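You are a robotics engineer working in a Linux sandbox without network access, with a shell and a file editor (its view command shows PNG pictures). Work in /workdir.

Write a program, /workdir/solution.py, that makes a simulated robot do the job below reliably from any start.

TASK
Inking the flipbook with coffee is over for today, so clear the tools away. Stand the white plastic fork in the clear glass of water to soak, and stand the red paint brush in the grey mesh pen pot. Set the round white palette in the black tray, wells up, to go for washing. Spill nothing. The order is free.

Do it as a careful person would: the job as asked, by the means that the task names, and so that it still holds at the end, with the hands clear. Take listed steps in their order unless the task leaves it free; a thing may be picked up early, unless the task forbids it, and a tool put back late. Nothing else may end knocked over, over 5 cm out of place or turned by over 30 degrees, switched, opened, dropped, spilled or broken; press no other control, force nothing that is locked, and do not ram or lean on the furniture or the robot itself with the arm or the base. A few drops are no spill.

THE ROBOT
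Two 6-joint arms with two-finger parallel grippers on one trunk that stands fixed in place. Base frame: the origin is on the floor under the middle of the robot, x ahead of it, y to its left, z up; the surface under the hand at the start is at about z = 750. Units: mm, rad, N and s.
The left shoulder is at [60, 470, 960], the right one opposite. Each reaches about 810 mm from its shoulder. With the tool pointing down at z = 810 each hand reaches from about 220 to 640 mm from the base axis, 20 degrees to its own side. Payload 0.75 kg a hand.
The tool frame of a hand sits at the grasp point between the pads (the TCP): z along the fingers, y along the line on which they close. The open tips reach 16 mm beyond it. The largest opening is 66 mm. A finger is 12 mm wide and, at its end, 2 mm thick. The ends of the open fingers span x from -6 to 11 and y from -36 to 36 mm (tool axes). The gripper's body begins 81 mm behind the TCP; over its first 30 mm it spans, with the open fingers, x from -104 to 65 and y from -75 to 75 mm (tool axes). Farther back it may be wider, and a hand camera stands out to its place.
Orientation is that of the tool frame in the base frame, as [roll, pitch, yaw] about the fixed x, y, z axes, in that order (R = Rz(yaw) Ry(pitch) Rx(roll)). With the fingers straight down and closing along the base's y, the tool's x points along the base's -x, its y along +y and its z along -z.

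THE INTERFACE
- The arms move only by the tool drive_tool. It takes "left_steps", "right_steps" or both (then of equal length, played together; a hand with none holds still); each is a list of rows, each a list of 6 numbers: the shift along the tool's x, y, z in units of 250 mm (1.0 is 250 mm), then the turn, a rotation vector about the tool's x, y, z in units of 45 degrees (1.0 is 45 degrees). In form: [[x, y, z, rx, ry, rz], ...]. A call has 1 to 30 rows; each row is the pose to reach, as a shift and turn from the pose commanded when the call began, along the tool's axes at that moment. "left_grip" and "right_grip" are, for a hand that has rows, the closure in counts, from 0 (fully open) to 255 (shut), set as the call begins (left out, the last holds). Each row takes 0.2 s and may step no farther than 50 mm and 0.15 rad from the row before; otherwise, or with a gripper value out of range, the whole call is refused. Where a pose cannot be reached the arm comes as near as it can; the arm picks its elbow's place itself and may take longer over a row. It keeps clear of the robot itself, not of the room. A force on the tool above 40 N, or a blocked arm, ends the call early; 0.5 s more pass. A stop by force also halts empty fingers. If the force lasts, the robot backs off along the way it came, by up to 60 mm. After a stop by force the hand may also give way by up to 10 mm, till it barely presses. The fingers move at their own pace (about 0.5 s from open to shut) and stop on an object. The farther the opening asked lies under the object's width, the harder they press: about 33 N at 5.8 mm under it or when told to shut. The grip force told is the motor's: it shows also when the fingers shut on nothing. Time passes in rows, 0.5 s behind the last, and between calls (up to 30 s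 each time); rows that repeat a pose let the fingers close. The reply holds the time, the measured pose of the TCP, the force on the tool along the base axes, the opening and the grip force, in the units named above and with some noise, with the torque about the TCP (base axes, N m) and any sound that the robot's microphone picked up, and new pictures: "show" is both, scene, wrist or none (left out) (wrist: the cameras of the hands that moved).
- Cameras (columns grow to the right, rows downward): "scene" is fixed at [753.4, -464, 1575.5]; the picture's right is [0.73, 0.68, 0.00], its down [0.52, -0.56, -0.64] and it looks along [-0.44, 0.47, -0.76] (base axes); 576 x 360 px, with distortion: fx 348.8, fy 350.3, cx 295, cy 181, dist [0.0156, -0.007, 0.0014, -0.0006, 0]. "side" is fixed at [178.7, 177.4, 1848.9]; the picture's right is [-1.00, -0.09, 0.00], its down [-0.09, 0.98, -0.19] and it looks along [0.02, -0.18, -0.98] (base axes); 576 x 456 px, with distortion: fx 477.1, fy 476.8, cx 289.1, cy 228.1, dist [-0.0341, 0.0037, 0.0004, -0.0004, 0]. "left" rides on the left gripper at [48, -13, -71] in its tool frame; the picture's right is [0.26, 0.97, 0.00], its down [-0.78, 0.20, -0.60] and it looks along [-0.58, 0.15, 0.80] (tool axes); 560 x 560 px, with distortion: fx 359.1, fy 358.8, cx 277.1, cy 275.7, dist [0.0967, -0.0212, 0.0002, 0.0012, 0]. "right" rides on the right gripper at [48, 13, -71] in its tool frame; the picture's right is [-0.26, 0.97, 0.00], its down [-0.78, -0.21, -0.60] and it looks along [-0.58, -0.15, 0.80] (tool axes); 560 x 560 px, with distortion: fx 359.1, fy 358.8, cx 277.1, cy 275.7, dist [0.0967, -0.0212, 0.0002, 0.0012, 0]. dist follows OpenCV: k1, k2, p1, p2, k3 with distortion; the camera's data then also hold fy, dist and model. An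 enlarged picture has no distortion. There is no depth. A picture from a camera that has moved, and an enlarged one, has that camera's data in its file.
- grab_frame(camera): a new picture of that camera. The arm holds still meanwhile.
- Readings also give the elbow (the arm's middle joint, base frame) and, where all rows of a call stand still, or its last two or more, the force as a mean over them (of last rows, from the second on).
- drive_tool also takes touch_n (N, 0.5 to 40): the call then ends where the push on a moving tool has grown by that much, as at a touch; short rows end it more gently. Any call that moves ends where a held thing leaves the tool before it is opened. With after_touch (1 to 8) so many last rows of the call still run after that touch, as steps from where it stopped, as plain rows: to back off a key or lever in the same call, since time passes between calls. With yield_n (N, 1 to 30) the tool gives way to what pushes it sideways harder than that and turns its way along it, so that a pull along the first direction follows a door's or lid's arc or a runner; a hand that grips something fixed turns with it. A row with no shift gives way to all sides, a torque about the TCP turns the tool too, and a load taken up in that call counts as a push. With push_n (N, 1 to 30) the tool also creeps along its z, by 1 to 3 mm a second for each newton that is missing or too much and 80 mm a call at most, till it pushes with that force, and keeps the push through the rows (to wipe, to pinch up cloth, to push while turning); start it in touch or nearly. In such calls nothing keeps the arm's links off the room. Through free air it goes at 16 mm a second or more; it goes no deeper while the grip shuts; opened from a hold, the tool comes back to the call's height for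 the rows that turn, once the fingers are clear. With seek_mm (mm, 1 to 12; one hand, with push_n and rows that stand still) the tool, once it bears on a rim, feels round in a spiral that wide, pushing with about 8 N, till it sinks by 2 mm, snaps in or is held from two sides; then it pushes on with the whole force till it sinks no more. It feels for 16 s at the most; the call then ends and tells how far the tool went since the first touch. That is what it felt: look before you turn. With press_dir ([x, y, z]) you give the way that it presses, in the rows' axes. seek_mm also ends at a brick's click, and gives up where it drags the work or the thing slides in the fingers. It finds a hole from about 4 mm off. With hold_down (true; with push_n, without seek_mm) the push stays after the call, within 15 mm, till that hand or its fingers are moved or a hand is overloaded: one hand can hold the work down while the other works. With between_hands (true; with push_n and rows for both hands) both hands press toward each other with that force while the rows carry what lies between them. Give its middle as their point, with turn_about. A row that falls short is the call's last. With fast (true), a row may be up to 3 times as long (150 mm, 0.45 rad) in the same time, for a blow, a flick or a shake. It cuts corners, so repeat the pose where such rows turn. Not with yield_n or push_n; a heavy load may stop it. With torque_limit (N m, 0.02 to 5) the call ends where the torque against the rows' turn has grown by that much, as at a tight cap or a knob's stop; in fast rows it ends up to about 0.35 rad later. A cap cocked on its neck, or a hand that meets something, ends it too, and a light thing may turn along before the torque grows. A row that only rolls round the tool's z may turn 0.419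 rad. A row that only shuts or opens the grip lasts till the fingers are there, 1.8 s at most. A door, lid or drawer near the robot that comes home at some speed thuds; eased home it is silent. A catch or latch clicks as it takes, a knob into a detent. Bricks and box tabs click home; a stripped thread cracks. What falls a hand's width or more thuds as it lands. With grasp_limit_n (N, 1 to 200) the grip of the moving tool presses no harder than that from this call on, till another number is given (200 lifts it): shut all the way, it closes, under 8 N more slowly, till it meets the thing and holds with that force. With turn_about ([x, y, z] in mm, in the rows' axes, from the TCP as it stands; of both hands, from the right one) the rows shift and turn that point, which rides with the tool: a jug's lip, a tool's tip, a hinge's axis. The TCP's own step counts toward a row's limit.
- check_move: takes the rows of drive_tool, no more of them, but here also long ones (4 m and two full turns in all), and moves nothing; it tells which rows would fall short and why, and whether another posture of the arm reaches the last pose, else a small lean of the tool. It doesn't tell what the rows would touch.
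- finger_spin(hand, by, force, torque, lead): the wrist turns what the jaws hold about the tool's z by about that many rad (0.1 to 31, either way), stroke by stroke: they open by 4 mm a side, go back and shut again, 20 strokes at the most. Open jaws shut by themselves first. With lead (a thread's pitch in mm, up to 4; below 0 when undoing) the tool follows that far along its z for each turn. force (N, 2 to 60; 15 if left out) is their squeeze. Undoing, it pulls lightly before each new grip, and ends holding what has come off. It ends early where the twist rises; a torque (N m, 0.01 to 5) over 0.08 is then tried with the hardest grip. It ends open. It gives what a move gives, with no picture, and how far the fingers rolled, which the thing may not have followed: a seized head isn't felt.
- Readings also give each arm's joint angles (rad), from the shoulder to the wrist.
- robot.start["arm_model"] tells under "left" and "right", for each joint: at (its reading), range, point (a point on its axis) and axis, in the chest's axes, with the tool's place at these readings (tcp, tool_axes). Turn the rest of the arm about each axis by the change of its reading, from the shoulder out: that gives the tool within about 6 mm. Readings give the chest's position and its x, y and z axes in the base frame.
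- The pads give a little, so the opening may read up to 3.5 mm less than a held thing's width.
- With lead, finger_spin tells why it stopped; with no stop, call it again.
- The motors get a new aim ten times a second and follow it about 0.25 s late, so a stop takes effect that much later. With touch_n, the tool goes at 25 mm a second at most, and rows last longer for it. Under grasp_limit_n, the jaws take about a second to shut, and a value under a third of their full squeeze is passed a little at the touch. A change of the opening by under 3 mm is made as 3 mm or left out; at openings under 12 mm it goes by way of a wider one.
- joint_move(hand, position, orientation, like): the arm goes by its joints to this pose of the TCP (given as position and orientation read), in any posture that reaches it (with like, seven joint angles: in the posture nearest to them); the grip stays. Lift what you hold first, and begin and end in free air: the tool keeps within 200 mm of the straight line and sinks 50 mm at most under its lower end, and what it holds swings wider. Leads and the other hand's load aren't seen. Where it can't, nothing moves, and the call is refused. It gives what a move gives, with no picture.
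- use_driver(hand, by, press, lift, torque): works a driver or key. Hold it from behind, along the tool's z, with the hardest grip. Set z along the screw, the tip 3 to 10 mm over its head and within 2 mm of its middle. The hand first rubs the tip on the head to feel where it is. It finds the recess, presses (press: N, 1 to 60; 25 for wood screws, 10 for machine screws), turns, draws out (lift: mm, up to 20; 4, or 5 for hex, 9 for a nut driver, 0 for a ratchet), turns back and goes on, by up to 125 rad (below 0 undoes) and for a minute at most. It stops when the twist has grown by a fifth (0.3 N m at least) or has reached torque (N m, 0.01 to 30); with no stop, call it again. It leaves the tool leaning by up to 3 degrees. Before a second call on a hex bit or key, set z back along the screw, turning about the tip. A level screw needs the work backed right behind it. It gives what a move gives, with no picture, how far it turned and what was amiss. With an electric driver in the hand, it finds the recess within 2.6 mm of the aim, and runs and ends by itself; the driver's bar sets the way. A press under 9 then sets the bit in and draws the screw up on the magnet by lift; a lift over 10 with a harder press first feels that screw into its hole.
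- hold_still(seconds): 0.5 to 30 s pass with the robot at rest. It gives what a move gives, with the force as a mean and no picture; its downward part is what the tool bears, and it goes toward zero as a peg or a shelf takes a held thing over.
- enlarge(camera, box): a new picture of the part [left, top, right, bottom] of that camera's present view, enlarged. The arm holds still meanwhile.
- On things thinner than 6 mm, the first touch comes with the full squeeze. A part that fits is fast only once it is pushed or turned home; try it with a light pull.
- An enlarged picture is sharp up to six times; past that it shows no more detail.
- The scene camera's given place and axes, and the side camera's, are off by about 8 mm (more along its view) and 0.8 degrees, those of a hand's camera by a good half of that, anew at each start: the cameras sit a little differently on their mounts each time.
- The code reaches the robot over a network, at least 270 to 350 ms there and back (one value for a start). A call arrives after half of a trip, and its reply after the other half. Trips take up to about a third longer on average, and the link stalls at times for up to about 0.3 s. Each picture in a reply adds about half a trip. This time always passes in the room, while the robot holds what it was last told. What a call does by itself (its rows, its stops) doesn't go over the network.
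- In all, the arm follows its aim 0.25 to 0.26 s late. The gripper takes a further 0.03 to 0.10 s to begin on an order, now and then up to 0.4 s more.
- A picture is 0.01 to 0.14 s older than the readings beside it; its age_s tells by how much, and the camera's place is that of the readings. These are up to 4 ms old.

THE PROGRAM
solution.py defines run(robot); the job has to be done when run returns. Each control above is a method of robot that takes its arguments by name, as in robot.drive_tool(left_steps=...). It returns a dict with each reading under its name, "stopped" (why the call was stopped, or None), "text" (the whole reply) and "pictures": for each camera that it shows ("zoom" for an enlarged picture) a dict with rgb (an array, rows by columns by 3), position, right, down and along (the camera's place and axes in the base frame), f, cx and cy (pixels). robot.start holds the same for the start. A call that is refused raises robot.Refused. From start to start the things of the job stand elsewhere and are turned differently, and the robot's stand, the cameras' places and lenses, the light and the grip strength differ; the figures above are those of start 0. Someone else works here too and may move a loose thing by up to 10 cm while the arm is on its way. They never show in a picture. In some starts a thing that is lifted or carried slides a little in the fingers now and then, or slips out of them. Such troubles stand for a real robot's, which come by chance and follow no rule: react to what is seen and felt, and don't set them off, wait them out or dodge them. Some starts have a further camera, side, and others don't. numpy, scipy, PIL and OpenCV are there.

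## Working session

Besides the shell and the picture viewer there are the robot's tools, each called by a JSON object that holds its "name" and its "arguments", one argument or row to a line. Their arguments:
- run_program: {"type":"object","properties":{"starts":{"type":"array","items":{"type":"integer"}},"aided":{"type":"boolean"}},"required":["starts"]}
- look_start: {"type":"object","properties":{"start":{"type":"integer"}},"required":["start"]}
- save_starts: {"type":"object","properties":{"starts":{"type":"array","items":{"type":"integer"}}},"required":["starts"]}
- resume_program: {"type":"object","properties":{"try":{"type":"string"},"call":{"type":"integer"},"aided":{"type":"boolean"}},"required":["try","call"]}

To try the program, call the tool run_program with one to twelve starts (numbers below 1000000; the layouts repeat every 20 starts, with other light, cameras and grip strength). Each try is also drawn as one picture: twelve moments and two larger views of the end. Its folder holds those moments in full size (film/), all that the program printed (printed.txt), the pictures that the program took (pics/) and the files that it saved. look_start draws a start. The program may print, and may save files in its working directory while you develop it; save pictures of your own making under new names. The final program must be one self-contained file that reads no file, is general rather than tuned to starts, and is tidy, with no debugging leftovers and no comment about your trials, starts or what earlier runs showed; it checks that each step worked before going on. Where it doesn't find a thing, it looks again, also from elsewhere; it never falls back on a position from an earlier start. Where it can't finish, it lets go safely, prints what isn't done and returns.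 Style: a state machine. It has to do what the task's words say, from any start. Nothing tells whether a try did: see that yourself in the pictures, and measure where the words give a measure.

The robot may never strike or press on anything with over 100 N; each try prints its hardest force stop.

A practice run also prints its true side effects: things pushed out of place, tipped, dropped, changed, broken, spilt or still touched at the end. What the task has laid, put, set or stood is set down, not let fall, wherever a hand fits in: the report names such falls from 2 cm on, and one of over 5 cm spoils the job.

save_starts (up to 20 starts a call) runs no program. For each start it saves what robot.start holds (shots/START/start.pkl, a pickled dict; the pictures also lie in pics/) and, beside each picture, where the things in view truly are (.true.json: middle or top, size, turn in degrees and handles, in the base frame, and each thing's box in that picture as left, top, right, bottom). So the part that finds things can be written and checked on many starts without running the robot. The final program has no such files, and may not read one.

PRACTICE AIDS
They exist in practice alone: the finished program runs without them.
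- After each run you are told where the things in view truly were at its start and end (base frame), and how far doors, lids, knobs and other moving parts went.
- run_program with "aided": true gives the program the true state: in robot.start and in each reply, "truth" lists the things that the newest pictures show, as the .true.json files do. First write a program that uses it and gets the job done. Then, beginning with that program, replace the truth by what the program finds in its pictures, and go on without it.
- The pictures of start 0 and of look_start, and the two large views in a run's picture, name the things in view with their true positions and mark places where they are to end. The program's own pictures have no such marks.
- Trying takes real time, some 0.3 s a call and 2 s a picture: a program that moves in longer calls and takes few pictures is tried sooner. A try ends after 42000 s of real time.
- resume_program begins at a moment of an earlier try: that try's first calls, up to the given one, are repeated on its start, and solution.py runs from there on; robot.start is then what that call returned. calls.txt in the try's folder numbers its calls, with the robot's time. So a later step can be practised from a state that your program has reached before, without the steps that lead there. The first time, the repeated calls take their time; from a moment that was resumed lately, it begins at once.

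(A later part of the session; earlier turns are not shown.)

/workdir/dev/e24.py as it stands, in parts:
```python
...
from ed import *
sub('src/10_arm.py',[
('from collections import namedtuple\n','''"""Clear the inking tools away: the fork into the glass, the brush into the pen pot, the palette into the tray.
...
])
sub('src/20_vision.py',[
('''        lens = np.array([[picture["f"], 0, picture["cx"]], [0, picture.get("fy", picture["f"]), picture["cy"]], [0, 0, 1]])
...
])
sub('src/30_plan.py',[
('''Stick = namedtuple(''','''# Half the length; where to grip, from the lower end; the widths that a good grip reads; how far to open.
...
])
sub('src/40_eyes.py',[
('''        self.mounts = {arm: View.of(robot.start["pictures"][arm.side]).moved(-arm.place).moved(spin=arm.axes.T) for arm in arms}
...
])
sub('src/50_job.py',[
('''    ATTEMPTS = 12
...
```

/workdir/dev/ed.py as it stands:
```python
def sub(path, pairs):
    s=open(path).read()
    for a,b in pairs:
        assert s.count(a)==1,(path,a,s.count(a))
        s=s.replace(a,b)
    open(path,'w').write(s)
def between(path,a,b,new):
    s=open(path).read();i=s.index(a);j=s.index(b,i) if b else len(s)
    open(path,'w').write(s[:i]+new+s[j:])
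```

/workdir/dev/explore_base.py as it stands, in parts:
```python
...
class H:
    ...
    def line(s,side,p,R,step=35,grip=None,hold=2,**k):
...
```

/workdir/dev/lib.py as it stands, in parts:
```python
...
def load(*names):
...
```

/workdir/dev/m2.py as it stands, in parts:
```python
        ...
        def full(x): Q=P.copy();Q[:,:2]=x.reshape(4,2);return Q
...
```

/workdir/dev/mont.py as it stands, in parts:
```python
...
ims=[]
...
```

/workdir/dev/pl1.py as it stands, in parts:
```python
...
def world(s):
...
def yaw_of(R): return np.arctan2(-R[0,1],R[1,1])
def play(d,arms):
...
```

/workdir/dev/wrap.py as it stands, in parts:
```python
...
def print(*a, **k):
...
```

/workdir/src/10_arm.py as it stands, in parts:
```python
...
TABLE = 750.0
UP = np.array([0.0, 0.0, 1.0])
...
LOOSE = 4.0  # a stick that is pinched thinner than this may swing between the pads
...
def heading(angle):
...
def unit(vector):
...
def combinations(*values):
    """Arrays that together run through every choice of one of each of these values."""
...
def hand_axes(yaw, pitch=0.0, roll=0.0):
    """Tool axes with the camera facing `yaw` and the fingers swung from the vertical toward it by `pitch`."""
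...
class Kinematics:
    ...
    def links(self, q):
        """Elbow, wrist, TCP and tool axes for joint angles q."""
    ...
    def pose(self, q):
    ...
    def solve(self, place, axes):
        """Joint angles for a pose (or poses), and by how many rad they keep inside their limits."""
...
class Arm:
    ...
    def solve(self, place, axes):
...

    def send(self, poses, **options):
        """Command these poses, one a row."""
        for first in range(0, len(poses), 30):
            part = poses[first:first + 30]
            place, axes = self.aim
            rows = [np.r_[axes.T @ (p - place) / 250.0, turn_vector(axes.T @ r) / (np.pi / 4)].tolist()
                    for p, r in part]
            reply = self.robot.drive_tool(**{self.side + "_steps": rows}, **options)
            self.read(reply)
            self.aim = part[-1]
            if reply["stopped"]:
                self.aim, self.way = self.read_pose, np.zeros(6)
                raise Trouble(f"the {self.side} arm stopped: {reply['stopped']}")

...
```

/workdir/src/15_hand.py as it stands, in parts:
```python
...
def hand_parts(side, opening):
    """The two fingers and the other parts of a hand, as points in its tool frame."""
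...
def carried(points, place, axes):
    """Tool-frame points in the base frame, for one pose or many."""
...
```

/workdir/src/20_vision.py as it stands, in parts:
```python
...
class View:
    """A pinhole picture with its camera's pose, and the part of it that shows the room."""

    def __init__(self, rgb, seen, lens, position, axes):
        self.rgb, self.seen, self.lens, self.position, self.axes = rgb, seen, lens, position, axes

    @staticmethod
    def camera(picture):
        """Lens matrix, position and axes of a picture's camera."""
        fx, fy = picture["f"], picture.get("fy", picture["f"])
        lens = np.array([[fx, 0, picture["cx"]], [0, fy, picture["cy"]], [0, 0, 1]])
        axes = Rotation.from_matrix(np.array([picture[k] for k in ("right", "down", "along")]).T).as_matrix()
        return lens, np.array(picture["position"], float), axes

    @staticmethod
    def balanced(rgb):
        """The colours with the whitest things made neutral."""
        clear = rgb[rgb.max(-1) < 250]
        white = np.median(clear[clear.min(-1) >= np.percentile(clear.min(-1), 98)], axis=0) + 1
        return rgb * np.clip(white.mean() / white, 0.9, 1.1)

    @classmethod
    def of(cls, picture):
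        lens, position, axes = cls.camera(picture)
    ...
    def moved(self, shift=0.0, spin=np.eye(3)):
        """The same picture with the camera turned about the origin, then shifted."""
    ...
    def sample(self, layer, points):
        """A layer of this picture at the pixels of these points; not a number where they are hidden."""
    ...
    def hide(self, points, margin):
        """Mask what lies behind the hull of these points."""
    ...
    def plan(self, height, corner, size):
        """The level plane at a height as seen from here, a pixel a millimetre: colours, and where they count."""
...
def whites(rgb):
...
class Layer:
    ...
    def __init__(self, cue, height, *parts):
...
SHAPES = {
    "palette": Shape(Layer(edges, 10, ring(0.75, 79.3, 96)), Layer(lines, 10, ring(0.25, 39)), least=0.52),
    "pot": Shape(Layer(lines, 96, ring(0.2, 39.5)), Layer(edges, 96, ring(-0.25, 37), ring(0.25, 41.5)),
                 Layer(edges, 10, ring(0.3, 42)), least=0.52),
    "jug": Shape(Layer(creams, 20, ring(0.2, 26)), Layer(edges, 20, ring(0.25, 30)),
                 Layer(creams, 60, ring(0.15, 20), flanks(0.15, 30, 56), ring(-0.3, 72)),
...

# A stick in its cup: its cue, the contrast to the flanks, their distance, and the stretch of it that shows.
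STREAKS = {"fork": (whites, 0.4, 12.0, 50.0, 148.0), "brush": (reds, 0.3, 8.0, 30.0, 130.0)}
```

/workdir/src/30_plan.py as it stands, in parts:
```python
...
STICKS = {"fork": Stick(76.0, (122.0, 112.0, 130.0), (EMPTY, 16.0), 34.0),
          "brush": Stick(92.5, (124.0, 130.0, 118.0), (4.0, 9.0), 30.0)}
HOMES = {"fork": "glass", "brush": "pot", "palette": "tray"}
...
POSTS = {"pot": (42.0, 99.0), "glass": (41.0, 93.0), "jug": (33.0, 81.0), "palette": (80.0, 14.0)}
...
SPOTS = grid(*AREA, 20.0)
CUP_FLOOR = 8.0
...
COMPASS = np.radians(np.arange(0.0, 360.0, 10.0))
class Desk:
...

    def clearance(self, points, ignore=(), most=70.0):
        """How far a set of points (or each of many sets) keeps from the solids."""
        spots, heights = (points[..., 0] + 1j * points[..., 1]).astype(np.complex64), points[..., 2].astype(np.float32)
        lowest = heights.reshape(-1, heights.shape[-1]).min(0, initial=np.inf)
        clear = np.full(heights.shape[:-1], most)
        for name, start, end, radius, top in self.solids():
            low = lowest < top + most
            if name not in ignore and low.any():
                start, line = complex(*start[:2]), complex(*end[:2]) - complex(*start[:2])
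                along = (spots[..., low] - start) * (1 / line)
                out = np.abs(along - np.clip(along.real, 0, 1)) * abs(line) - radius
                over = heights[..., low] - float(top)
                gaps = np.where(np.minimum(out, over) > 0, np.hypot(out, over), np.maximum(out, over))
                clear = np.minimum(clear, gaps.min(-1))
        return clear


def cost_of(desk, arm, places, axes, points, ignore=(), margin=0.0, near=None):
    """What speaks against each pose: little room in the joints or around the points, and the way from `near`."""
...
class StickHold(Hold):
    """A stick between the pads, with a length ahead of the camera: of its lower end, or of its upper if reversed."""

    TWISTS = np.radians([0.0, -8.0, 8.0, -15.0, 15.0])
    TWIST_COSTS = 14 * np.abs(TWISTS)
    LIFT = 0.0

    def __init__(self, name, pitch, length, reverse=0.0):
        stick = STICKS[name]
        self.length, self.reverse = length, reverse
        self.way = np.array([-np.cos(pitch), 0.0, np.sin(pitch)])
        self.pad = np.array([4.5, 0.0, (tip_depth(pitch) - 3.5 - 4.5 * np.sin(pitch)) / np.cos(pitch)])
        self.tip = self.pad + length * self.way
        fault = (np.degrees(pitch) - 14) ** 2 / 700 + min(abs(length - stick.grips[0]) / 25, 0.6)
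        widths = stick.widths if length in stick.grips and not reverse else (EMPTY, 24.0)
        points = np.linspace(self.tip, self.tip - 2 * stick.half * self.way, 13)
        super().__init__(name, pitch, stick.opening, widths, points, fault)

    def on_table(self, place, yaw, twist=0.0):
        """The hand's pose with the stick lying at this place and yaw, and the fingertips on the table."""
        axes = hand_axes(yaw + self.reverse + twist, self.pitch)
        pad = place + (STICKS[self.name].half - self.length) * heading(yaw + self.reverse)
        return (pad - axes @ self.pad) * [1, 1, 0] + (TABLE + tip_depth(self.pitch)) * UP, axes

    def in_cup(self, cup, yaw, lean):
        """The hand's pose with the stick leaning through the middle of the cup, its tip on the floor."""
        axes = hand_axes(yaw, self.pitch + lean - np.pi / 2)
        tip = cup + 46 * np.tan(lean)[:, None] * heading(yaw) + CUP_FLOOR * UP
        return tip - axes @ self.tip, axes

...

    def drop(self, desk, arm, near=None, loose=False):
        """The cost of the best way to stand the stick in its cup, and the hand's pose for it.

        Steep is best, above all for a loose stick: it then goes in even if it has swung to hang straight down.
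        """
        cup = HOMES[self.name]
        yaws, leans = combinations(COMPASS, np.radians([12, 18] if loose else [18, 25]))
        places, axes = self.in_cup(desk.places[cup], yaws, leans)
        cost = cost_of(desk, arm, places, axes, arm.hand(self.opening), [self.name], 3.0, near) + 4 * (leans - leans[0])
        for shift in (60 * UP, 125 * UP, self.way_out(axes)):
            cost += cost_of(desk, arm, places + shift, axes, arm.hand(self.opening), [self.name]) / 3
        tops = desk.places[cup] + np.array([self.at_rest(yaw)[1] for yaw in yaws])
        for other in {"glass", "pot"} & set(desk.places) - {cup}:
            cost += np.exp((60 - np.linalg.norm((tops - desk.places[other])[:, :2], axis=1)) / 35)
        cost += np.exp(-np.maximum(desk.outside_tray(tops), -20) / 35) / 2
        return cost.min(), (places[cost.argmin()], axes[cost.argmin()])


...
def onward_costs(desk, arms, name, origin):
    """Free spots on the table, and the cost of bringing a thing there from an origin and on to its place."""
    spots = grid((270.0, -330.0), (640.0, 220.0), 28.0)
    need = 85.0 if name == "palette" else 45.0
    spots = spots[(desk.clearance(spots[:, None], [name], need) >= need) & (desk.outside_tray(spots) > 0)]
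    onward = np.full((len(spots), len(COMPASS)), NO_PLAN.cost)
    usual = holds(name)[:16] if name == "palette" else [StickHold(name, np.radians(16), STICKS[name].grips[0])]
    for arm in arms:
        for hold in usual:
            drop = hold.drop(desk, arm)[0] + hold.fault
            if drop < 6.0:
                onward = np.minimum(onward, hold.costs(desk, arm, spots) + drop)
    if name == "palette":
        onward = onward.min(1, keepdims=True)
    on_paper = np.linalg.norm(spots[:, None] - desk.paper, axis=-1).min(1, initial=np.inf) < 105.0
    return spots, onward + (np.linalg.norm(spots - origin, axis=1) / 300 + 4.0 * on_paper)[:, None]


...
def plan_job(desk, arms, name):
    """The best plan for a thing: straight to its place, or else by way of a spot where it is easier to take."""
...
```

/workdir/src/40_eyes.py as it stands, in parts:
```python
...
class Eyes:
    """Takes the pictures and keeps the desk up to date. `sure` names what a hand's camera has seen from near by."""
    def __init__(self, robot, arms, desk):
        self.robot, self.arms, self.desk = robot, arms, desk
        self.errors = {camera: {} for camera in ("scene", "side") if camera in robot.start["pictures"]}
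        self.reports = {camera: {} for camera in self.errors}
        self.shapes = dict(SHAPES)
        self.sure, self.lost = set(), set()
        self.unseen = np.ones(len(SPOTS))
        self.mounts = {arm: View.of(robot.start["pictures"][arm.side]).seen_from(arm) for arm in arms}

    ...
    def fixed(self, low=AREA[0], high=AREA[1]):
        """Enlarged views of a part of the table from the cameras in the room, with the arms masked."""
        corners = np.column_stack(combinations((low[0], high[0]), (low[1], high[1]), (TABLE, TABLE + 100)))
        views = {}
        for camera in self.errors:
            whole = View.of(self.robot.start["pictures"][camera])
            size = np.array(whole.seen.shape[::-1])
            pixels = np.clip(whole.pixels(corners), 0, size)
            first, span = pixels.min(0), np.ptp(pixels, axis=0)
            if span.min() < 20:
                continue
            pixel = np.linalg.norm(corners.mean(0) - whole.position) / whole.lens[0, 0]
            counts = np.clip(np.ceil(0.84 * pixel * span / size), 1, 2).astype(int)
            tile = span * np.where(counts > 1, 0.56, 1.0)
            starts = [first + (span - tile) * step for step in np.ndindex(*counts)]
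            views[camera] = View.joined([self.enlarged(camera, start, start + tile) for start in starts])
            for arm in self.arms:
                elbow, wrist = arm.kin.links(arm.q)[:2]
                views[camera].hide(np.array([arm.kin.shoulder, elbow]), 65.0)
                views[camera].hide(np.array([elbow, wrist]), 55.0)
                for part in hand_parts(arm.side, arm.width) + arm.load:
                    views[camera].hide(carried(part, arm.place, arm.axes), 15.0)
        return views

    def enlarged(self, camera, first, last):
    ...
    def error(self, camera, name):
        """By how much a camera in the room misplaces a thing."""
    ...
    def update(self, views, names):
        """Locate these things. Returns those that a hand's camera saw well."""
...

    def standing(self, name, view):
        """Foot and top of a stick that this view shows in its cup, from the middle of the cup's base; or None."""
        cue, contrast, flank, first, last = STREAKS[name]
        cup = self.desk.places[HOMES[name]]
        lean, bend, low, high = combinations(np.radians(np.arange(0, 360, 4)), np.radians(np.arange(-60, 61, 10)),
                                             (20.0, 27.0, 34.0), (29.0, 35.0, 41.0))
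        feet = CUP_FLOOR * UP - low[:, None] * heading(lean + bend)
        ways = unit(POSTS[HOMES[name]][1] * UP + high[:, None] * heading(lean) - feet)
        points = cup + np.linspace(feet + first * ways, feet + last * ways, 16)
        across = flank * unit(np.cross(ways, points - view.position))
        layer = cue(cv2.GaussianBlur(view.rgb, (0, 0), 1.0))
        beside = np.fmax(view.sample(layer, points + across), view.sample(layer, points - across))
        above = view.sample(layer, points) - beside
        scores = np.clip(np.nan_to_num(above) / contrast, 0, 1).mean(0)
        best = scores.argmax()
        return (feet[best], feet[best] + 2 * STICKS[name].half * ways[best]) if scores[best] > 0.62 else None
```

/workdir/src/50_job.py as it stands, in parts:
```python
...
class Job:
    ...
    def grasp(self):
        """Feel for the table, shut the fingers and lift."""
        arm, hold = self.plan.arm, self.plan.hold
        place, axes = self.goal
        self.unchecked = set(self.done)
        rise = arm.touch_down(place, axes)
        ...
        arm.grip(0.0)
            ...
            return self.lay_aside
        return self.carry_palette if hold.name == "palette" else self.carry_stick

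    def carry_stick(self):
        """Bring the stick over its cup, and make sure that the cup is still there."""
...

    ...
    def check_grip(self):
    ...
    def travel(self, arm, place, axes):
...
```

View /workdir/dev/g.png

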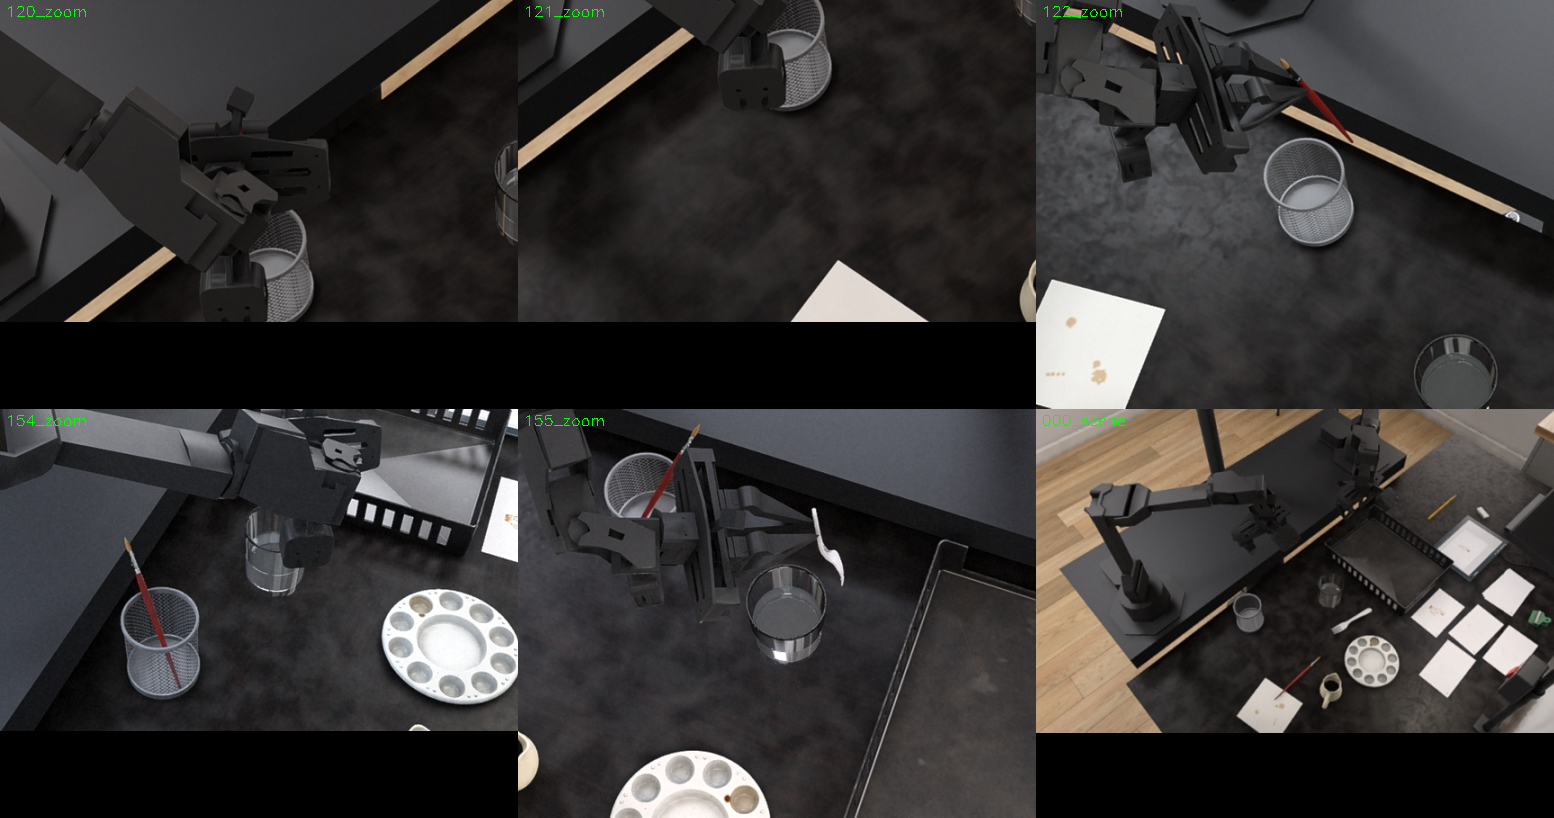

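```bash
cd /workdir && cp -r src dev/src_024 && python - <<'EOF'
import pickle,numpy as np
P=[];
for k in range(40):
    s=pickle.load(open(f'shots/{k}/start.pkl','rb')); p=s['pictures']['scene']; P.append(list(p['position'])+[p['f']]+list(p['rgb'].shape[:2]))
P=np.array(P); print(P.min(0),P.max(0))
EOF
cat > dev/e25.py <<'EOF'
import sys; sys.path.insert(0,'dev')
from ed import *
sub('src/20_vision.py',[
('''# A stick in its cup: its cue, the contrast to the flanks, their distance, and the stretch of it that shows.
STREAKS = {"fork": (whites, 0.4, 12.0, 50.0, 148.0), "brush": (reds, 0.3, 8.0, 30.0, 130.0)}''',
'''# A stick off the table: its cue, the contrast to its flanks, their distance, and the stretch that shows in its cup.
Streak = namedtuple("Streak", "cue contrast flank stretch")
STREAKS = {"fork": Streak(whites, 0.4, 12.0, (50.0, 148.0)), "brush": Streak(reds, 0.3, 8.0, (30.0, 130.0))}


def streak(name, view, starts, ends, play=(0.0,)):
    """How well a view shows a stick along each of these lines, if it may stray from them by any of this play."""
    cue, contrast, flank, _ = STREAKS[name]
    points, layer = np.linspace(starts, ends, 16), cue(cv2.GaussianBlur(view.rgb, (0, 0), 1.0))
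    across = unit(np.cross(ends - starts, points - view.position))
    along, beside = (np.fmax.reduce([view.sample(layer, points + offset * across) for offset in offsets])
                     for offsets in (play, (-flank, flank)))
    return np.clip(np.nan_to_num(along - beside) / contrast, 0, 1).mean(0)'''),
])
between('src/40_eyes.py','    def standing(self',None,'''    def swing(self, arm, hold):
        """By how much the scene camera shows a stick to have swung between the pads; None if it does not show it."""
        whole = View.of(self.robot.start["pictures"]["scene"])
        angles, shifts = combinations(np.radians(np.arange(-21.0, 81.0, 1.5)), np.arange(-24.0, 25.0, 1.5))
        pad, ways = carried(hold.pad, arm.place, arm.axes), hold.pointing(hold.slant + angles) @ arm.axes.T
        pads = pad + shifts[:, None] * unit(np.cross(ways, pad - whole.position))
        starts, ends = pads + 18.0 * ways, pads + (hold.length - 16.0) * ways
        pixels = whole.pixels(np.vstack([pads, ends]))
        box = np.clip([pixels.min(0) - 14, pixels.max(0) + 14], 0, whole.seen.shape[::-1])
        view = View.of(self.enlarged("scene", *box)).moved(-self.error("scene", HOMES[hold.name]))
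        scores = streak(hold.name, view, starts, ends, (-2.0, 0.0, 2.0))
        best = scores > scores.max() - 0.05
        return angles[best].mean() if scores.max() > 0.75 and np.ptp(angles[best]) < 0.4 else None

    def standing(self, name, view):
        """Foot and top of a stick that this view shows in its cup, from the middle of the cup's base; or None."""
        cup, (first, last) = self.desk.places[HOMES[name]], STREAKS[name].stretch
        lean, bend, low, high = combinations(np.radians(np.arange(0, 360, 4)), np.radians(np.arange(-60, 61, 10)),
                                             (20.0, 27.0, 34.0), (29.0, 35.0, 41.0))
        feet = CUP_FLOOR * UP - low[:, None] * heading(lean + bend)
        ways = unit(POSTS[HOMES[name]][1] * UP + high[:, None] * heading(lean) - feet)
        scores = streak(name, view, cup + feet + first * ways, cup + feet + last * ways)
        best = scores.argmax()
        return (feet[best], feet[best] + 2 * STICKS[name].half * ways[best]) if scores[best] > 0.62 else None
''')
sub('src/30_plan.py',[
('''    """A stick between the pads, with a length ahead of the camera: of its lower end, or of its upper if reversed."""
''','''    """A stick between the pads, with a length ahead of the camera: of its lower end, or of its upper if reversed.

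    It lies level when the hand's pitch is `slant`: the pitch that it was taken with, unless it has swung since.
    """
'''),
('''    def __init__(self, name, pitch, length, reverse=0.0):
        stick = STICKS[name]
        self.length, self.reverse = length, reverse
        self.way = np.array([-np.cos(pitch), 0.0, np.sin(pitch)])
''','''    def __init__(self, name, pitch, length, reverse=0.0, swing=0.0):
        stick = STICKS[name]
        self.length, self.reverse, self.slant = length, reverse, pitch + swing
        self.way = self.pointing(self.slant)
'''),
('''    def on_table(self, place, yaw, twist=0.0):
        """The hand's pose with the stick lying''','''    @staticmethod
    def pointing(slant):
        """The way from the pads to the end that is ahead, in the tool frame."""
        return np.stack([-np.cos(slant), np.zeros_like(slant), np.sin(slant)], -1)

    def swung(self, angle):
        return StickHold(self.name, self.pitch, self.length, self.reverse, self.slant + angle - self.pitch)

    def on_table(self, place, yaw, twist=0.0):
        """The hand's pose with the stick lying'''),
('hand_axes(yaw, self.pitch + lean - np.pi / 2)','hand_axes(yaw, self.slant + lean - np.pi / 2)'),
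('''    def drop(self, desk, arm, near=None, loose=False):
''','''    def on_show(self, desk, arm, camera, avoid):
        """The best pose in which the stick hangs side-on to a camera, with bare table behind it; or None.

        Places near those to avoid cost more.
        """
        x, y, yaws = combinations(np.arange(300.0, 581.0, 40.0), np.arange(-340.0, 261.0, 40.0), COMPASS)
        places = np.column_stack([x, y, np.full(len(x), TABLE + 265)])
        axes = hand_axes(yaws, self.slant - np.radians(72))
        cost = cost_of(desk, arm, places, axes, arm.outline, (), 15.0, arm.solve(*self.drop(desk, arm, arm.q)[1])[0])
        aspect = np.arccos(np.sum(unit((camera - places) * [1, 1, 0]) * heading(yaws), -1))
        rays = carried(self.points[:9:2], places, axes) - camera
        behind = np.hstack([camera + rays * (TABLE + height - camera[2]) / rays[..., 2:] for height in (0, 45, 90)])
        room = np.minimum(desk.clearance(behind, ("tray", *STICKS)), desk.off_paper(behind[:, :5]).min(1) - 20)
        cost += ((np.degrees(aspect) - 108) / 25) ** 2 + np.exp(-np.maximum(room, -20) / 25)
        for place in avoid:
            cost += 4 * np.exp(-np.linalg.norm(places - place, axis=1) / 70)
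        return (places[cost.argmin()], axes[cost.argmin()]) if np.isfinite(cost.min()) else None

    def drop(self, desk, arm, near=None, loose=False):
'''),
('''    def clearance(self, points''','''    def off_paper(self, spots):
        """How far spots on the table lie from any paper."""
        return np.linalg.norm(spots[..., None, :] - self.paper, axis=-1).min(-1, initial=np.inf)

    def clearance(self, points'''),
('''    on_paper = np.linalg.norm(spots[:, None] - desk.paper, axis=-1).min(1, initial=np.inf) < 105.0
''','''    on_paper = desk.off_paper(spots) < 105.0
'''),
])
sub('src/50_job.py',[
('''        return self.carry_palette if hold.name == "palette" else self.carry_stick

''','''        return self.carry_palette if hold.name == "palette" else self.gauge

    def gauge(self):
        """Turn the stick upright before the scene camera, and see whether it has swung between the pads."""
        arm, hold, tried = self.plan.arm, self.plan.hold, []
        while len(tried) < 3 and (pose := hold.on_show(self.desk, arm, self.eyes.scene.position, tried)):
            tried.append(pose[0])
            self.travel(arm, *pose)
            self.check_grip()
            swing = self.eyes.swing(arm, hold)
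            if swing is not None:
                if abs(swing) > np.radians(7):
                    self.plan = self.plan._replace(hold=hold.swung(swing))
                    arm.load = (self.plan.hold.points,)
                break
        return self.carry_stick

'''),
])
sub('src/40_eyes.py',[
('''        self.shapes = dict(SHAPES)
''','''        self.scene = View.of(robot.start["pictures"]["scene"])
        self.shapes = dict(SHAPES)
'''),
('''        whole = View.of(self.robot.start["pictures"]["scene"])
        angles''','''        angles'''),
('pad - whole.position','pad - self.scene.position'),
('pixels = whole.pixels(np.vstack([pads, ends]))','pixels = self.scene.pixels(np.vstack([pads, ends]))'),
('+ 14], 0, whole.seen.shape[::-1])','+ 14], 0, self.scene.seen.shape[::-1])'),
])
EOF
python dev/e25.py && dev/build.sh && cat dev/pl1.py
```

```text
[-265.6 -999.9 1389.5  311.   360.   576. ] [ 867.  1072.1 2218.2  483.7  360.   576. ]
1608 solution.py
from lib import *
g=load('10_','15_','20_','30_'); globals().update(g)
np.set_printoptions(precision=0,suppress=True,linewidth=200)
class Rb: pass
def world(s):
    r=Rb();r.start=pickle.load(open(f'shots/{s}/start.pkl','rb'));arms=[Arm(r,k) for k in SIDES]
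    for a in arms: put(a,np.array([260,-470*a.kin.sign,1080.]),hand_axes(0.))
    T=truth(s);d=Desk();d.explored=True
    T['jug']=dict(centre=[T['tray']['centre'][0]+190-6,T['tray']['centre'][1]-470+14,0],yaw=-65)
    for n,t in T.items(): d.places[n]=np.array([*t['centre'][:2],750.]);d.yaws[n]=0. if n=='palette' else np.radians(t['yaw']+180*(n=='fork')+90*(n=='tray'))
    return d,arms
def put(a,p,R): a.read_pose=(p,R);a.q=a.solve(p,R)[0]
def yaw_of(R): return np.arctan2(-R[0,1],R[1,1])
def play(d,arms):
    todo=['palette','fork','brush'];line=''
    for k in range(6):
        if not todo: break
        plans={n:plan_job(d,arms,n) for n in todo}
        n=min(todo,key=lambda n:plans[n].cost-1.5*(n=='palette'));p=plans[n];h=p.hold
        if h is None: line+=' | FAIL %s'%todo;break
        pl,ax=h.at_thing(d,p.twist);put(p.arm,pl,ax);cl=d.clearance(p.arm.body(p.arm.q,p.arm.hand(h.opening)),[n])
        c,(p2,a2)=set_aside(d,p.arm,h,*onward_costs(d,arms,n,d.places[n]),p.arm.q) if p.relay else h.drop(d,p.arm,p.arm.q)
        if n=='fork' and not p.relay: line+=' | loose%.1f'%h.drop(d,p.arm,p.arm.q,True)[0]
        if n!='palette' and not p.relay: line+=' | lean%.0f'%np.degrees(np.arccos(-(a2@h.way)[2]))
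        if n!='palette' and p.twist: line+=' | TW%.0f'%np.degrees(p.twist)
        old=d.places.pop(n)
        up,ac,dn=route(d,p.arm,p2+(125 if n!='palette' and not p.relay else 15)*UP,a2,n=='palette')
        P=np.vstack([up,ac,dn]);room=np.minimum(P-p.arm.kin.low,p.arm.kin.high-P).min()
        line+=' | %s%s %.1f %s p%.0f cl%.0f y%.0f>%.0f z%.0f'%(n[0],'R'*p.relay,p.cost,p.arm.side[0],np.degrees(h.pitch),cl,np.degrees(yaw_of(ax)),np.degrees(yaw_of(a2)),p.arm.kin.pose(ac)[0][:,2].max())
        if n!='palette' and h.length!=STICKS[n].grips[0]: line+=' L%.0f'%h.length
        if room<0 or np.abs(np.diff(P,axis=0)).max()>.3: line+=' !room%.2f j%.2f'%(room,np.abs(np.diff(P,axis=0)).max())
        mid=carried(h.points,p2,a2).mean(0)*[1,1,0]+750*UP
        if p.relay:
            d.places[n]=mid;line+=' to%s'%mid[:2]
            if n!='palette': d.yaws[n]=yaw_of(a2)-h.reverse
        else:
            todo.remove(n)
            if n=='palette': d.places[n]=mid
            else: d.standing[n]=h.at_rest(yaw_of(a2))
    return line
if __name__=='__main__':
  for s in range(20):
    d,arms=world(s);t=time.time()
    print('%2d'%s,play(d,arms),'%.1fs'%(time.time()-t))
```

```bash
cd /workdir && python - <<'EOF'
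import pickle,numpy as np
out=[]
for k in range(40):
    s=pickle.load(open(f'shots/{k}/start.pkl','rb')); p=s['pictures']['scene']; d=np.array(p['position'])-[420,-50,960]
    out.append((round(np.degrees(np.arctan2(d[2],np.hypot(*d[:2])))),round(np.degrees(np.arctan2(d[1],d[0]))),round(np.linalg.norm(d)),k))
print(sorted(out,key=lambda o:o[1]))
EOF
python dev/mont.py scene dev/g.png 4 1 2 3 5 6 7 8 9 11 12 13 14 2>&1 | tail -1; python -c "
import cv2; im=cv2.imread('/workdir/dev/g.png'); print(im.shape); cv2.imwrite('/workdir/dev/g.png',cv2.resize(im,None,fx=.66,fy=.66,interpolation=cv2.INTER_AREA))"
```

```text
[(49, -155, 921, 33), (32, -152, 915, 4), (38, -150, 957, 20), (46, -148, 934, 37), (31, -147, 836, 8), (35, -147, 890, 14), (47, -145, 906, 32), (51, -113, 1616, 24), (34, -97, 1159, 16), (69, -80, 825, 38), (38, -79, 845, 12), (51, -79, 765, 18), (59, -77, 816, 35), (34, -73, 814, 2), (57, -72, 854, 30), (48, -71, 757, 26), (58, -68, 845, 29), (45, -66, 745, 25), (62, -65, 788, 28), (39, -59, 817, 27), (35, -58, 792, 34), (59, -56, 1210, 22), (45, -53, 843, 1), (35, -53, 814, 23), (39, -52, 739, 31), (49, -51, 813, 0), (42, -49, 835, 10), (53, -47, 834, 3), (53, -44, 775, 39), (40, -39, 756, 6), (56, -32, 815, 15), (61, -10, 799, 11), (59, -10, 820, 13), (60, -10, 856, 21), (58, -7, 838, 36), (39, 52, 819, 17), (50, 59, 892, 7), (34, 66, 907, 9), (29, 100, 1303, 19), (29, 109, 1103, 5)]
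(1080, 2304, 3)
```

View /workdir/dev/g.png

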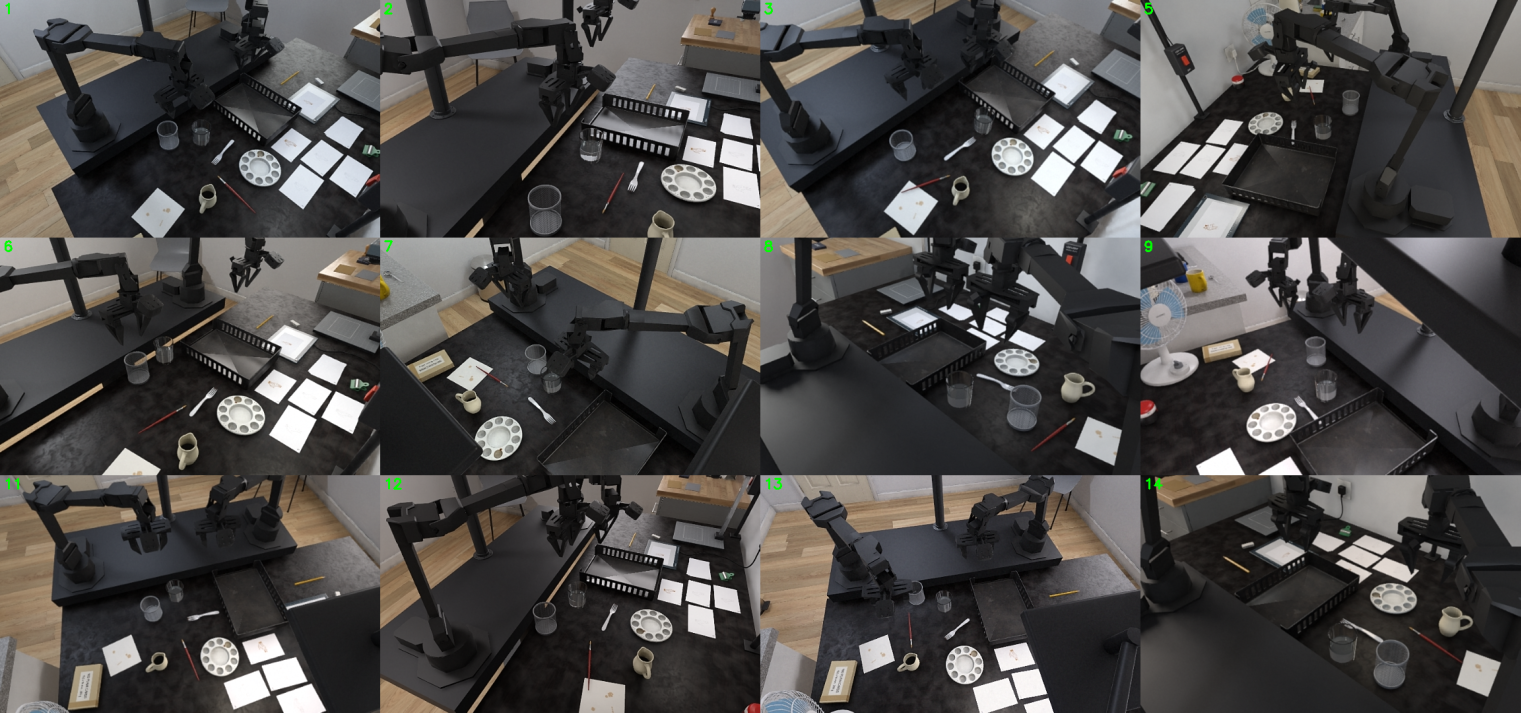

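```bash
cd /workdir && cat > dev/e26.py <<'EOF'
import sys; sys.path.insert(0,'dev')
from ed import *
between('src/30_plan.py','    def on_show(self','    def drop(self, desk, arm, near=None, loose','''    def on_show(self, desk, arm, view, glare, avoid):
        """The best pose in which the stick hangs side-on to a view's camera and before little glare; or None.

        Places near those to avoid cost more.
        """
        *places, yaws = combinations(np.arange(280.0, 581.0, 50.0), np.arange(-330.0, 271.0, 50.0),
                                     (TABLE + 190, TABLE + 270), np.radians(np.arange(0.0, 360.0, 15.0)))
        places, axes = np.column_stack(places), hand_axes(yaws, self.slant - np.radians(72))
        cost = cost_of(desk, arm, places, axes, arm.outline, (), 15.0, arm.solve(*self.drop(desk, arm, arm.q)[1])[0])
        ways = self.pointing(self.slant + np.radians([0.0, 20.0, 40.0]))
        points = carried(self.pad + np.vstack(np.linspace(20 * ways, self.length * ways, 5)), places, axes)
        side_on = np.abs(np.sum(unit(view.position - places) * axes[..., 1], -1))
        room = arm.off_sight(arm.solve(places, axes)[0], points, view.position)
        cost += np.exp((0.45 - side_on) / 0.12) + np.exp(-room / 12)
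        cost += 6 * np.nan_to_num(view.sample(glare, points), nan=3.0).mean(1)
        for place in avoid:
            cost += 4 * np.exp(-np.linalg.norm(places - place, axis=1) / 70)
        return (places[cost.argmin()], axes[cost.argmin()]) if np.isfinite(cost.min()) else None

''')
sub('src/30_plan.py',[
('''    def off_paper(self, spots):
        """How far spots on the table lie from any paper."""
        return np.linalg.norm(spots[..., None, :] - self.paper, axis=-1).min(-1, initial=np.inf)

''',''),
('''    on_paper = desk.off_paper(spots) < 105.0
''','''    on_paper = np.linalg.norm(spots[:, None] - desk.paper, axis=-1).min(1, initial=np.inf) < 105.0
''')])
sub('src/10_arm.py',[
('''    def send(self, poses''','''    def off_sight(self, q, points, camera):
        """How far the arm keeps from a camera's lines of sight to a set of points, for each row of joint angles q."""
        elbow, wrist, place, axes = self.kin.links(q)
        joints = self.kin.shoulder, elbow, wrist, place - 100 * axes[..., 2]
        beads = np.hstack([np.linspace(start, end, 6, axis=1) for start, end in zip(joints, joints[1:])])
        offsets, rays = beads[:, None] - points[:, :, None], unit(camera - points)[:, :, None]
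        ahead = np.maximum(np.sum(offsets * rays, -1, keepdims=True), 0)
        return np.linalg.norm(offsets - ahead * rays, axis=-1).min((1, 2)) - 70.0

    def send(self, poses''')])
sub('src/40_eyes.py',[
('''            for arm in self.arms:
                elbow, wrist = arm.kin.links(arm.q)[:2]
                views[camera].hide(np.array([arm.kin.shoulder, elbow]), 65.0)
                views[camera].hide(np.array([elbow, wrist]), 55.0)
                for part in hand_parts(arm.side, arm.width) + arm.load:
                    views[camera].hide(carried(part, arm.place, arm.axes), 15.0)
        return views
''','''            self.mask(views[camera], self.arms)
        return views

    @staticmethod
    def mask(view, arms):
        for arm in arms:
            elbow, wrist = arm.kin.links(arm.q)[:2]
            view.hide(np.array([arm.kin.shoulder, elbow]), 65.0)
            view.hide(np.array([elbow, wrist]), 55.0)
            for part in hand_parts(arm.side, arm.width) + arm.load:
                view.hide(carried(part, arm.place, arm.axes), 15.0)
'''),
])
between('src/40_eyes.py','    def swing(self','    def standing(self','''    def backdrop(self, arm):
        """The scene camera's view with the other arm masked, and how much glare there is, or was, around each pixel."""
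        view = View.of(self.robot.grab_frame(camera="scene")["pictures"]["scene"])
        self.mask(view, [other for other in self.arms if other is not arm])
        light = whites(np.maximum(view.rgb, self.scene.rgb)).astype(np.float32)
        glare = np.clip(light - np.nanmedian(view.sample(light, SPOTS)) - 0.3, 0, 1)
        return view, cv2.GaussianBlur(cv2.dilate(glare, np.ones((7, 7))), (0, 0), 3.0)

    def swing(self, arm, hold):
        """By how much the scene camera shows a stick to have swung between the pads; None if it does not show it."""
        angles, across, along = combinations(np.radians(np.arange(-21.0, 81.0, 1.5)), np.arange(-24.0, 25.0, 2.0),
                                             np.arange(-18.0, 19.0, 9.0))
        pad, ways = carried(hold.pad, arm.place, arm.axes), hold.pointing(hold.slant + angles) @ arm.axes.T
        pads = pad + across[:, None] * unit(np.cross(ways, pad - self.scene.position)) + along[:, None] * ways
        starts, ends = pads + 16.0 * ways, pads + (hold.length - 12.0) * ways
        pixels = self.scene.pixels(np.vstack([starts, ends]))
        box = np.clip([pixels.min(0) - 10, pixels.max(0) + 10], 0, self.scene.seen.shape[::-1])
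        view = View.of(self.enlarged("scene", *box)).moved(-self.error("scene", HOMES[hold.name]))
        scores = streak(hold.name, view, starts, ends, (-2.0, 0.0, 2.0))
        best = scores > scores.max() - 0.05
        return angles[best].mean() if scores.max() > 0.8 and np.ptp(angles[best]) < 0.4 else None

''')
between('src/50_job.py','    def gauge(self','    def carry_stick(self','''    def gauge(self):
        """Show the stick upright to the scene camera, and allow for any swing between the pads till none is left."""
        arm, tried = self.plan.arm, []
        while len(tried) < 4 and (pose := self.plan.hold.on_show(self.desk, arm, *self.eyes.backdrop(arm), tried)):
            tried.append(pose[0])
            self.travel(arm, *pose)
            self.check_grip()
            swing = self.eyes.swing(arm, self.plan.hold)
            if swing is None:
                continue
            if abs(swing) < np.radians(8) or arm.width < LOOSE:
                break
            self.plan = self.plan._replace(hold=self.plan.hold.swung(swing))
            arm.load = (self.plan.hold.points,)
        return self.carry_stick

''')
EOF
python dev/e26.py && dev/build.sh && cat dev/lib.py && cat > dev/sh1.py <<'EOF'
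from lib import *
import pl1
g=load('10_','15_','20_','30_','40_'); globals().update(g)
np.set_printoptions(precision=0,suppress=True,linewidth=200)
ims=[]
for s in map(int,sys.argv[1:]):
    d,arms=pl1.world(s); start=pickle.load(open(f'shots/{s}/start.pkl','rb'))
    class R:
        def grab_frame(self,camera): return start
    r=R(); r.start=start; eyes=Eyes(r,arms,d); line='%2d'%s; im=None
    for n in ('fork','brush'):
        p=pl1.plan_job(d,arms,n)
        if p.relay: p=p._replace(arm=arms[1],hold=pl1.StickHold(n,0.2,122.))
        a=p.arm;h=p.hold;old=d.places.pop(n);a.load=(h.points,);a.width=8
        t=time.time();view,glare=eyes.backdrop(a); pl,ax=h.on_show(d,a,view,glare,[]);t=time.time()-t
        q=a.solve(pl,ax)[0];P=carried(h.points[:10],pl,ax)
        line+=' | %s %s %s yaw %.0f side %.2f room %.0f glare %.2f way %.1f %.1fs'%(n,a.side[0],pl,np.degrees(pl1.yaw_of(ax)),abs(unit(view.position-pl)@ax[:,1]),a.off_sight(q[None],P[None],view.position)[0],view.sample(glare,P).mean(),np.linalg.norm(q-a.solve(*h.drop(d,a,a.q)[1])[0]),t)
        if im is None: im=start['pictures']['scene']['rgb'][...,::-1].copy()
        u=view.pixels(P).astype(int);cv2.line(im,tuple(u[0].tolist()),tuple(u[-1].tolist()),(0,255,0) if n=='fork' else (0,0,255),2)
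        d.places[n]=old;a.load=();a.width=66
    print(line);ims.append(cv2.resize(im,None,fx=.66,fy=.66,interpolation=cv2.INTER_AREA))
while len(ims)%4: ims.append(ims[0]*0)
cv2.imwrite('dev/g.png',np.vstack([np.hstack(ims[i:i+4]) for i in range(0,len(ims),4)]))
EOF
python dev/sh1.py 0 2 4 5 7 8 9 11 14 16 19 24 33 38 21 17
```

```text
1628 solution.py
import sys,pickle,glob,json,time
import numpy as np
G={}
def load(*names):
    src=''.join(open(f).read() for f in sorted(glob.glob('/workdir/src/*.py')) if not names or any(n in f for n in names))
    exec(compile(src,'solution','exec'),G); return G
NAMES={'fork':'stained plastic fork','glass':'rinsing glass','palette':'paint palette','tray':'card tray','brush':'paint brush','pot':'pen pot','jug':'small coffee jug'}
def truth(s):
    th={}
    for k in (s%20,s%20+20):
        for f in glob.glob(f'/workdir/shots/{k}/pics/*.true.json'):
            for t in json.load(open(f))['things']:
                if 'centre' in t: th[t['name']]=t
    return {k:th.get(n) for k,n in NAMES.items()}
 0 | fork r [ 280.   70. 1020.] yaw -150 side 0.77 room 42 glare 0.00 way 0.6 0.2s | brush r [ 280. -280. 1020.] yaw -105 side 0.67 room 31 glare 0.00 way 1.6 0.1s
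 2 | fork l [330. -80. 940.] yaw 60 side 0.67 room 43 glare 0.03 way 1.5 0.1s | brush r [ 280. -330. 1020.] yaw -120 side 0.75 room 24 glare 0.00 way 1.6 0.1s
 4 | fork r [ 280. -330.  940.] yaw -75 side 0.73 room 25 glare 0.00 way 3.3 0.1s | brush r [ 280. -330.  940.] yaw -75 side 0.73 room 24 glare 0.00 way 0.8 0.1s
 5 | fork l [ 580.  170. 1020.] yaw -150 side 0.87 room 39 glare 0.02 way 1.1 0.1s | brush r [280. 220. 940.] yaw -135 side 0.66 room 43 glare nan way 3.8 0.1s
 7 | fork r [ 330. -280. 1020.] yaw -45 side 0.76 room 44 glare 0.00 way 1.0 0.2s | brush r [ 280. -280. 1020.] yaw 150 side 0.80 room 36 glare 0.01 way 0.8 0.1s
 8 | fork l [380. 170. 940.] yaw 105 side 0.74 room 45 glare 0.01 way 1.6 0.1s | brush r [ 530. -230. 1020.] yaw -90 side 0.86 room 29 glare 0.01 way 3.3 0.2s
 9 | fork l [ 330.  270. 1020.] yaw 120 side 0.75 room 30 glare 0.00 way 2.1 0.1s | brush r [ 330. -280.  940.] yaw -60 side 0.71 room 43 glare 0.03 way 0.5 0.2s
11 | fork l [ 280.   70. 1020.] yaw 75 side 0.65 room 38 glare 0.00 way 0.9 0.1s | brush r [ 280. -330. 1020.] yaw 120 side 0.65 room 30 glare 0.00 way 0.7 0.2s
14 | fork r [380. -30. 940.] yaw -60 side 0.80 room 36 glare 0.01 way 0.5 0.2s | brush r [ 330.   20. 1020.] yaw -60 side 0.83 room 31 glare 0.08 way 3.1 0.2s
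16 | fork r [ 430. -180.  940.] yaw 165 side 0.77 room 40 glare 0.00 way 0.8 0.1s | brush r [ 580. -330.  940.] yaw 150 side 0.72 room 41 glare 0.01 way 3.7 0.1s
19 | fork r [580. -30. 940.] yaw -165 side 0.87 room 41 glare 0.09 way 0.9 0.1s | brush r [580. -30. 940.] yaw -165 side 0.87 room 39 glare 0.07 way 3.5 0.1s
24 | fork r [ 430.  -30. 1020.] yaw 165 side 0.65 room 27 glare 0.00 way 1.0 0.1s | brush r [ 580. -330. 1020.] yaw 135 side 0.58 room 32 glare 0.02 way 2.9 0.2s
33 | fork l [ 480.  220. 1020.] yaw 105 side 0.71 room 45 glare 0.00 way 1.0 0.1s | brush r [ 580. -330. 1020.] yaw -90 side 0.75 room 39 glare 0.04 way 1.4 0.1s
38 | fork r [ 280.  120. 1020.] yaw -150 side 0.57 room 26 glare 0.00 way 4.0 0.1s | brush r [ 280.  120. 1020.] yaw -150 side 0.57 room 27 glare 0.00 way 3.6 0.1s
21 | fork r [ 330.  -80. 1020.] yaw -90 side 0.60 room 30 glare 0.03 way 0.9 0.1s | brush r [ 380. -330. 1020.] yaw -75 side 0.59 room 37 glare 0.00 way 0.7 0.1s
17 | fork r [ 430. -180.  940.] yaw -45 side 0.79 room 44 glare 0.00 way 0.6 0.2s | brush r [ 380. -330.  940.] yaw -60 side 0.74 room 41 glare 0.00 way 0.6 0.2s
```

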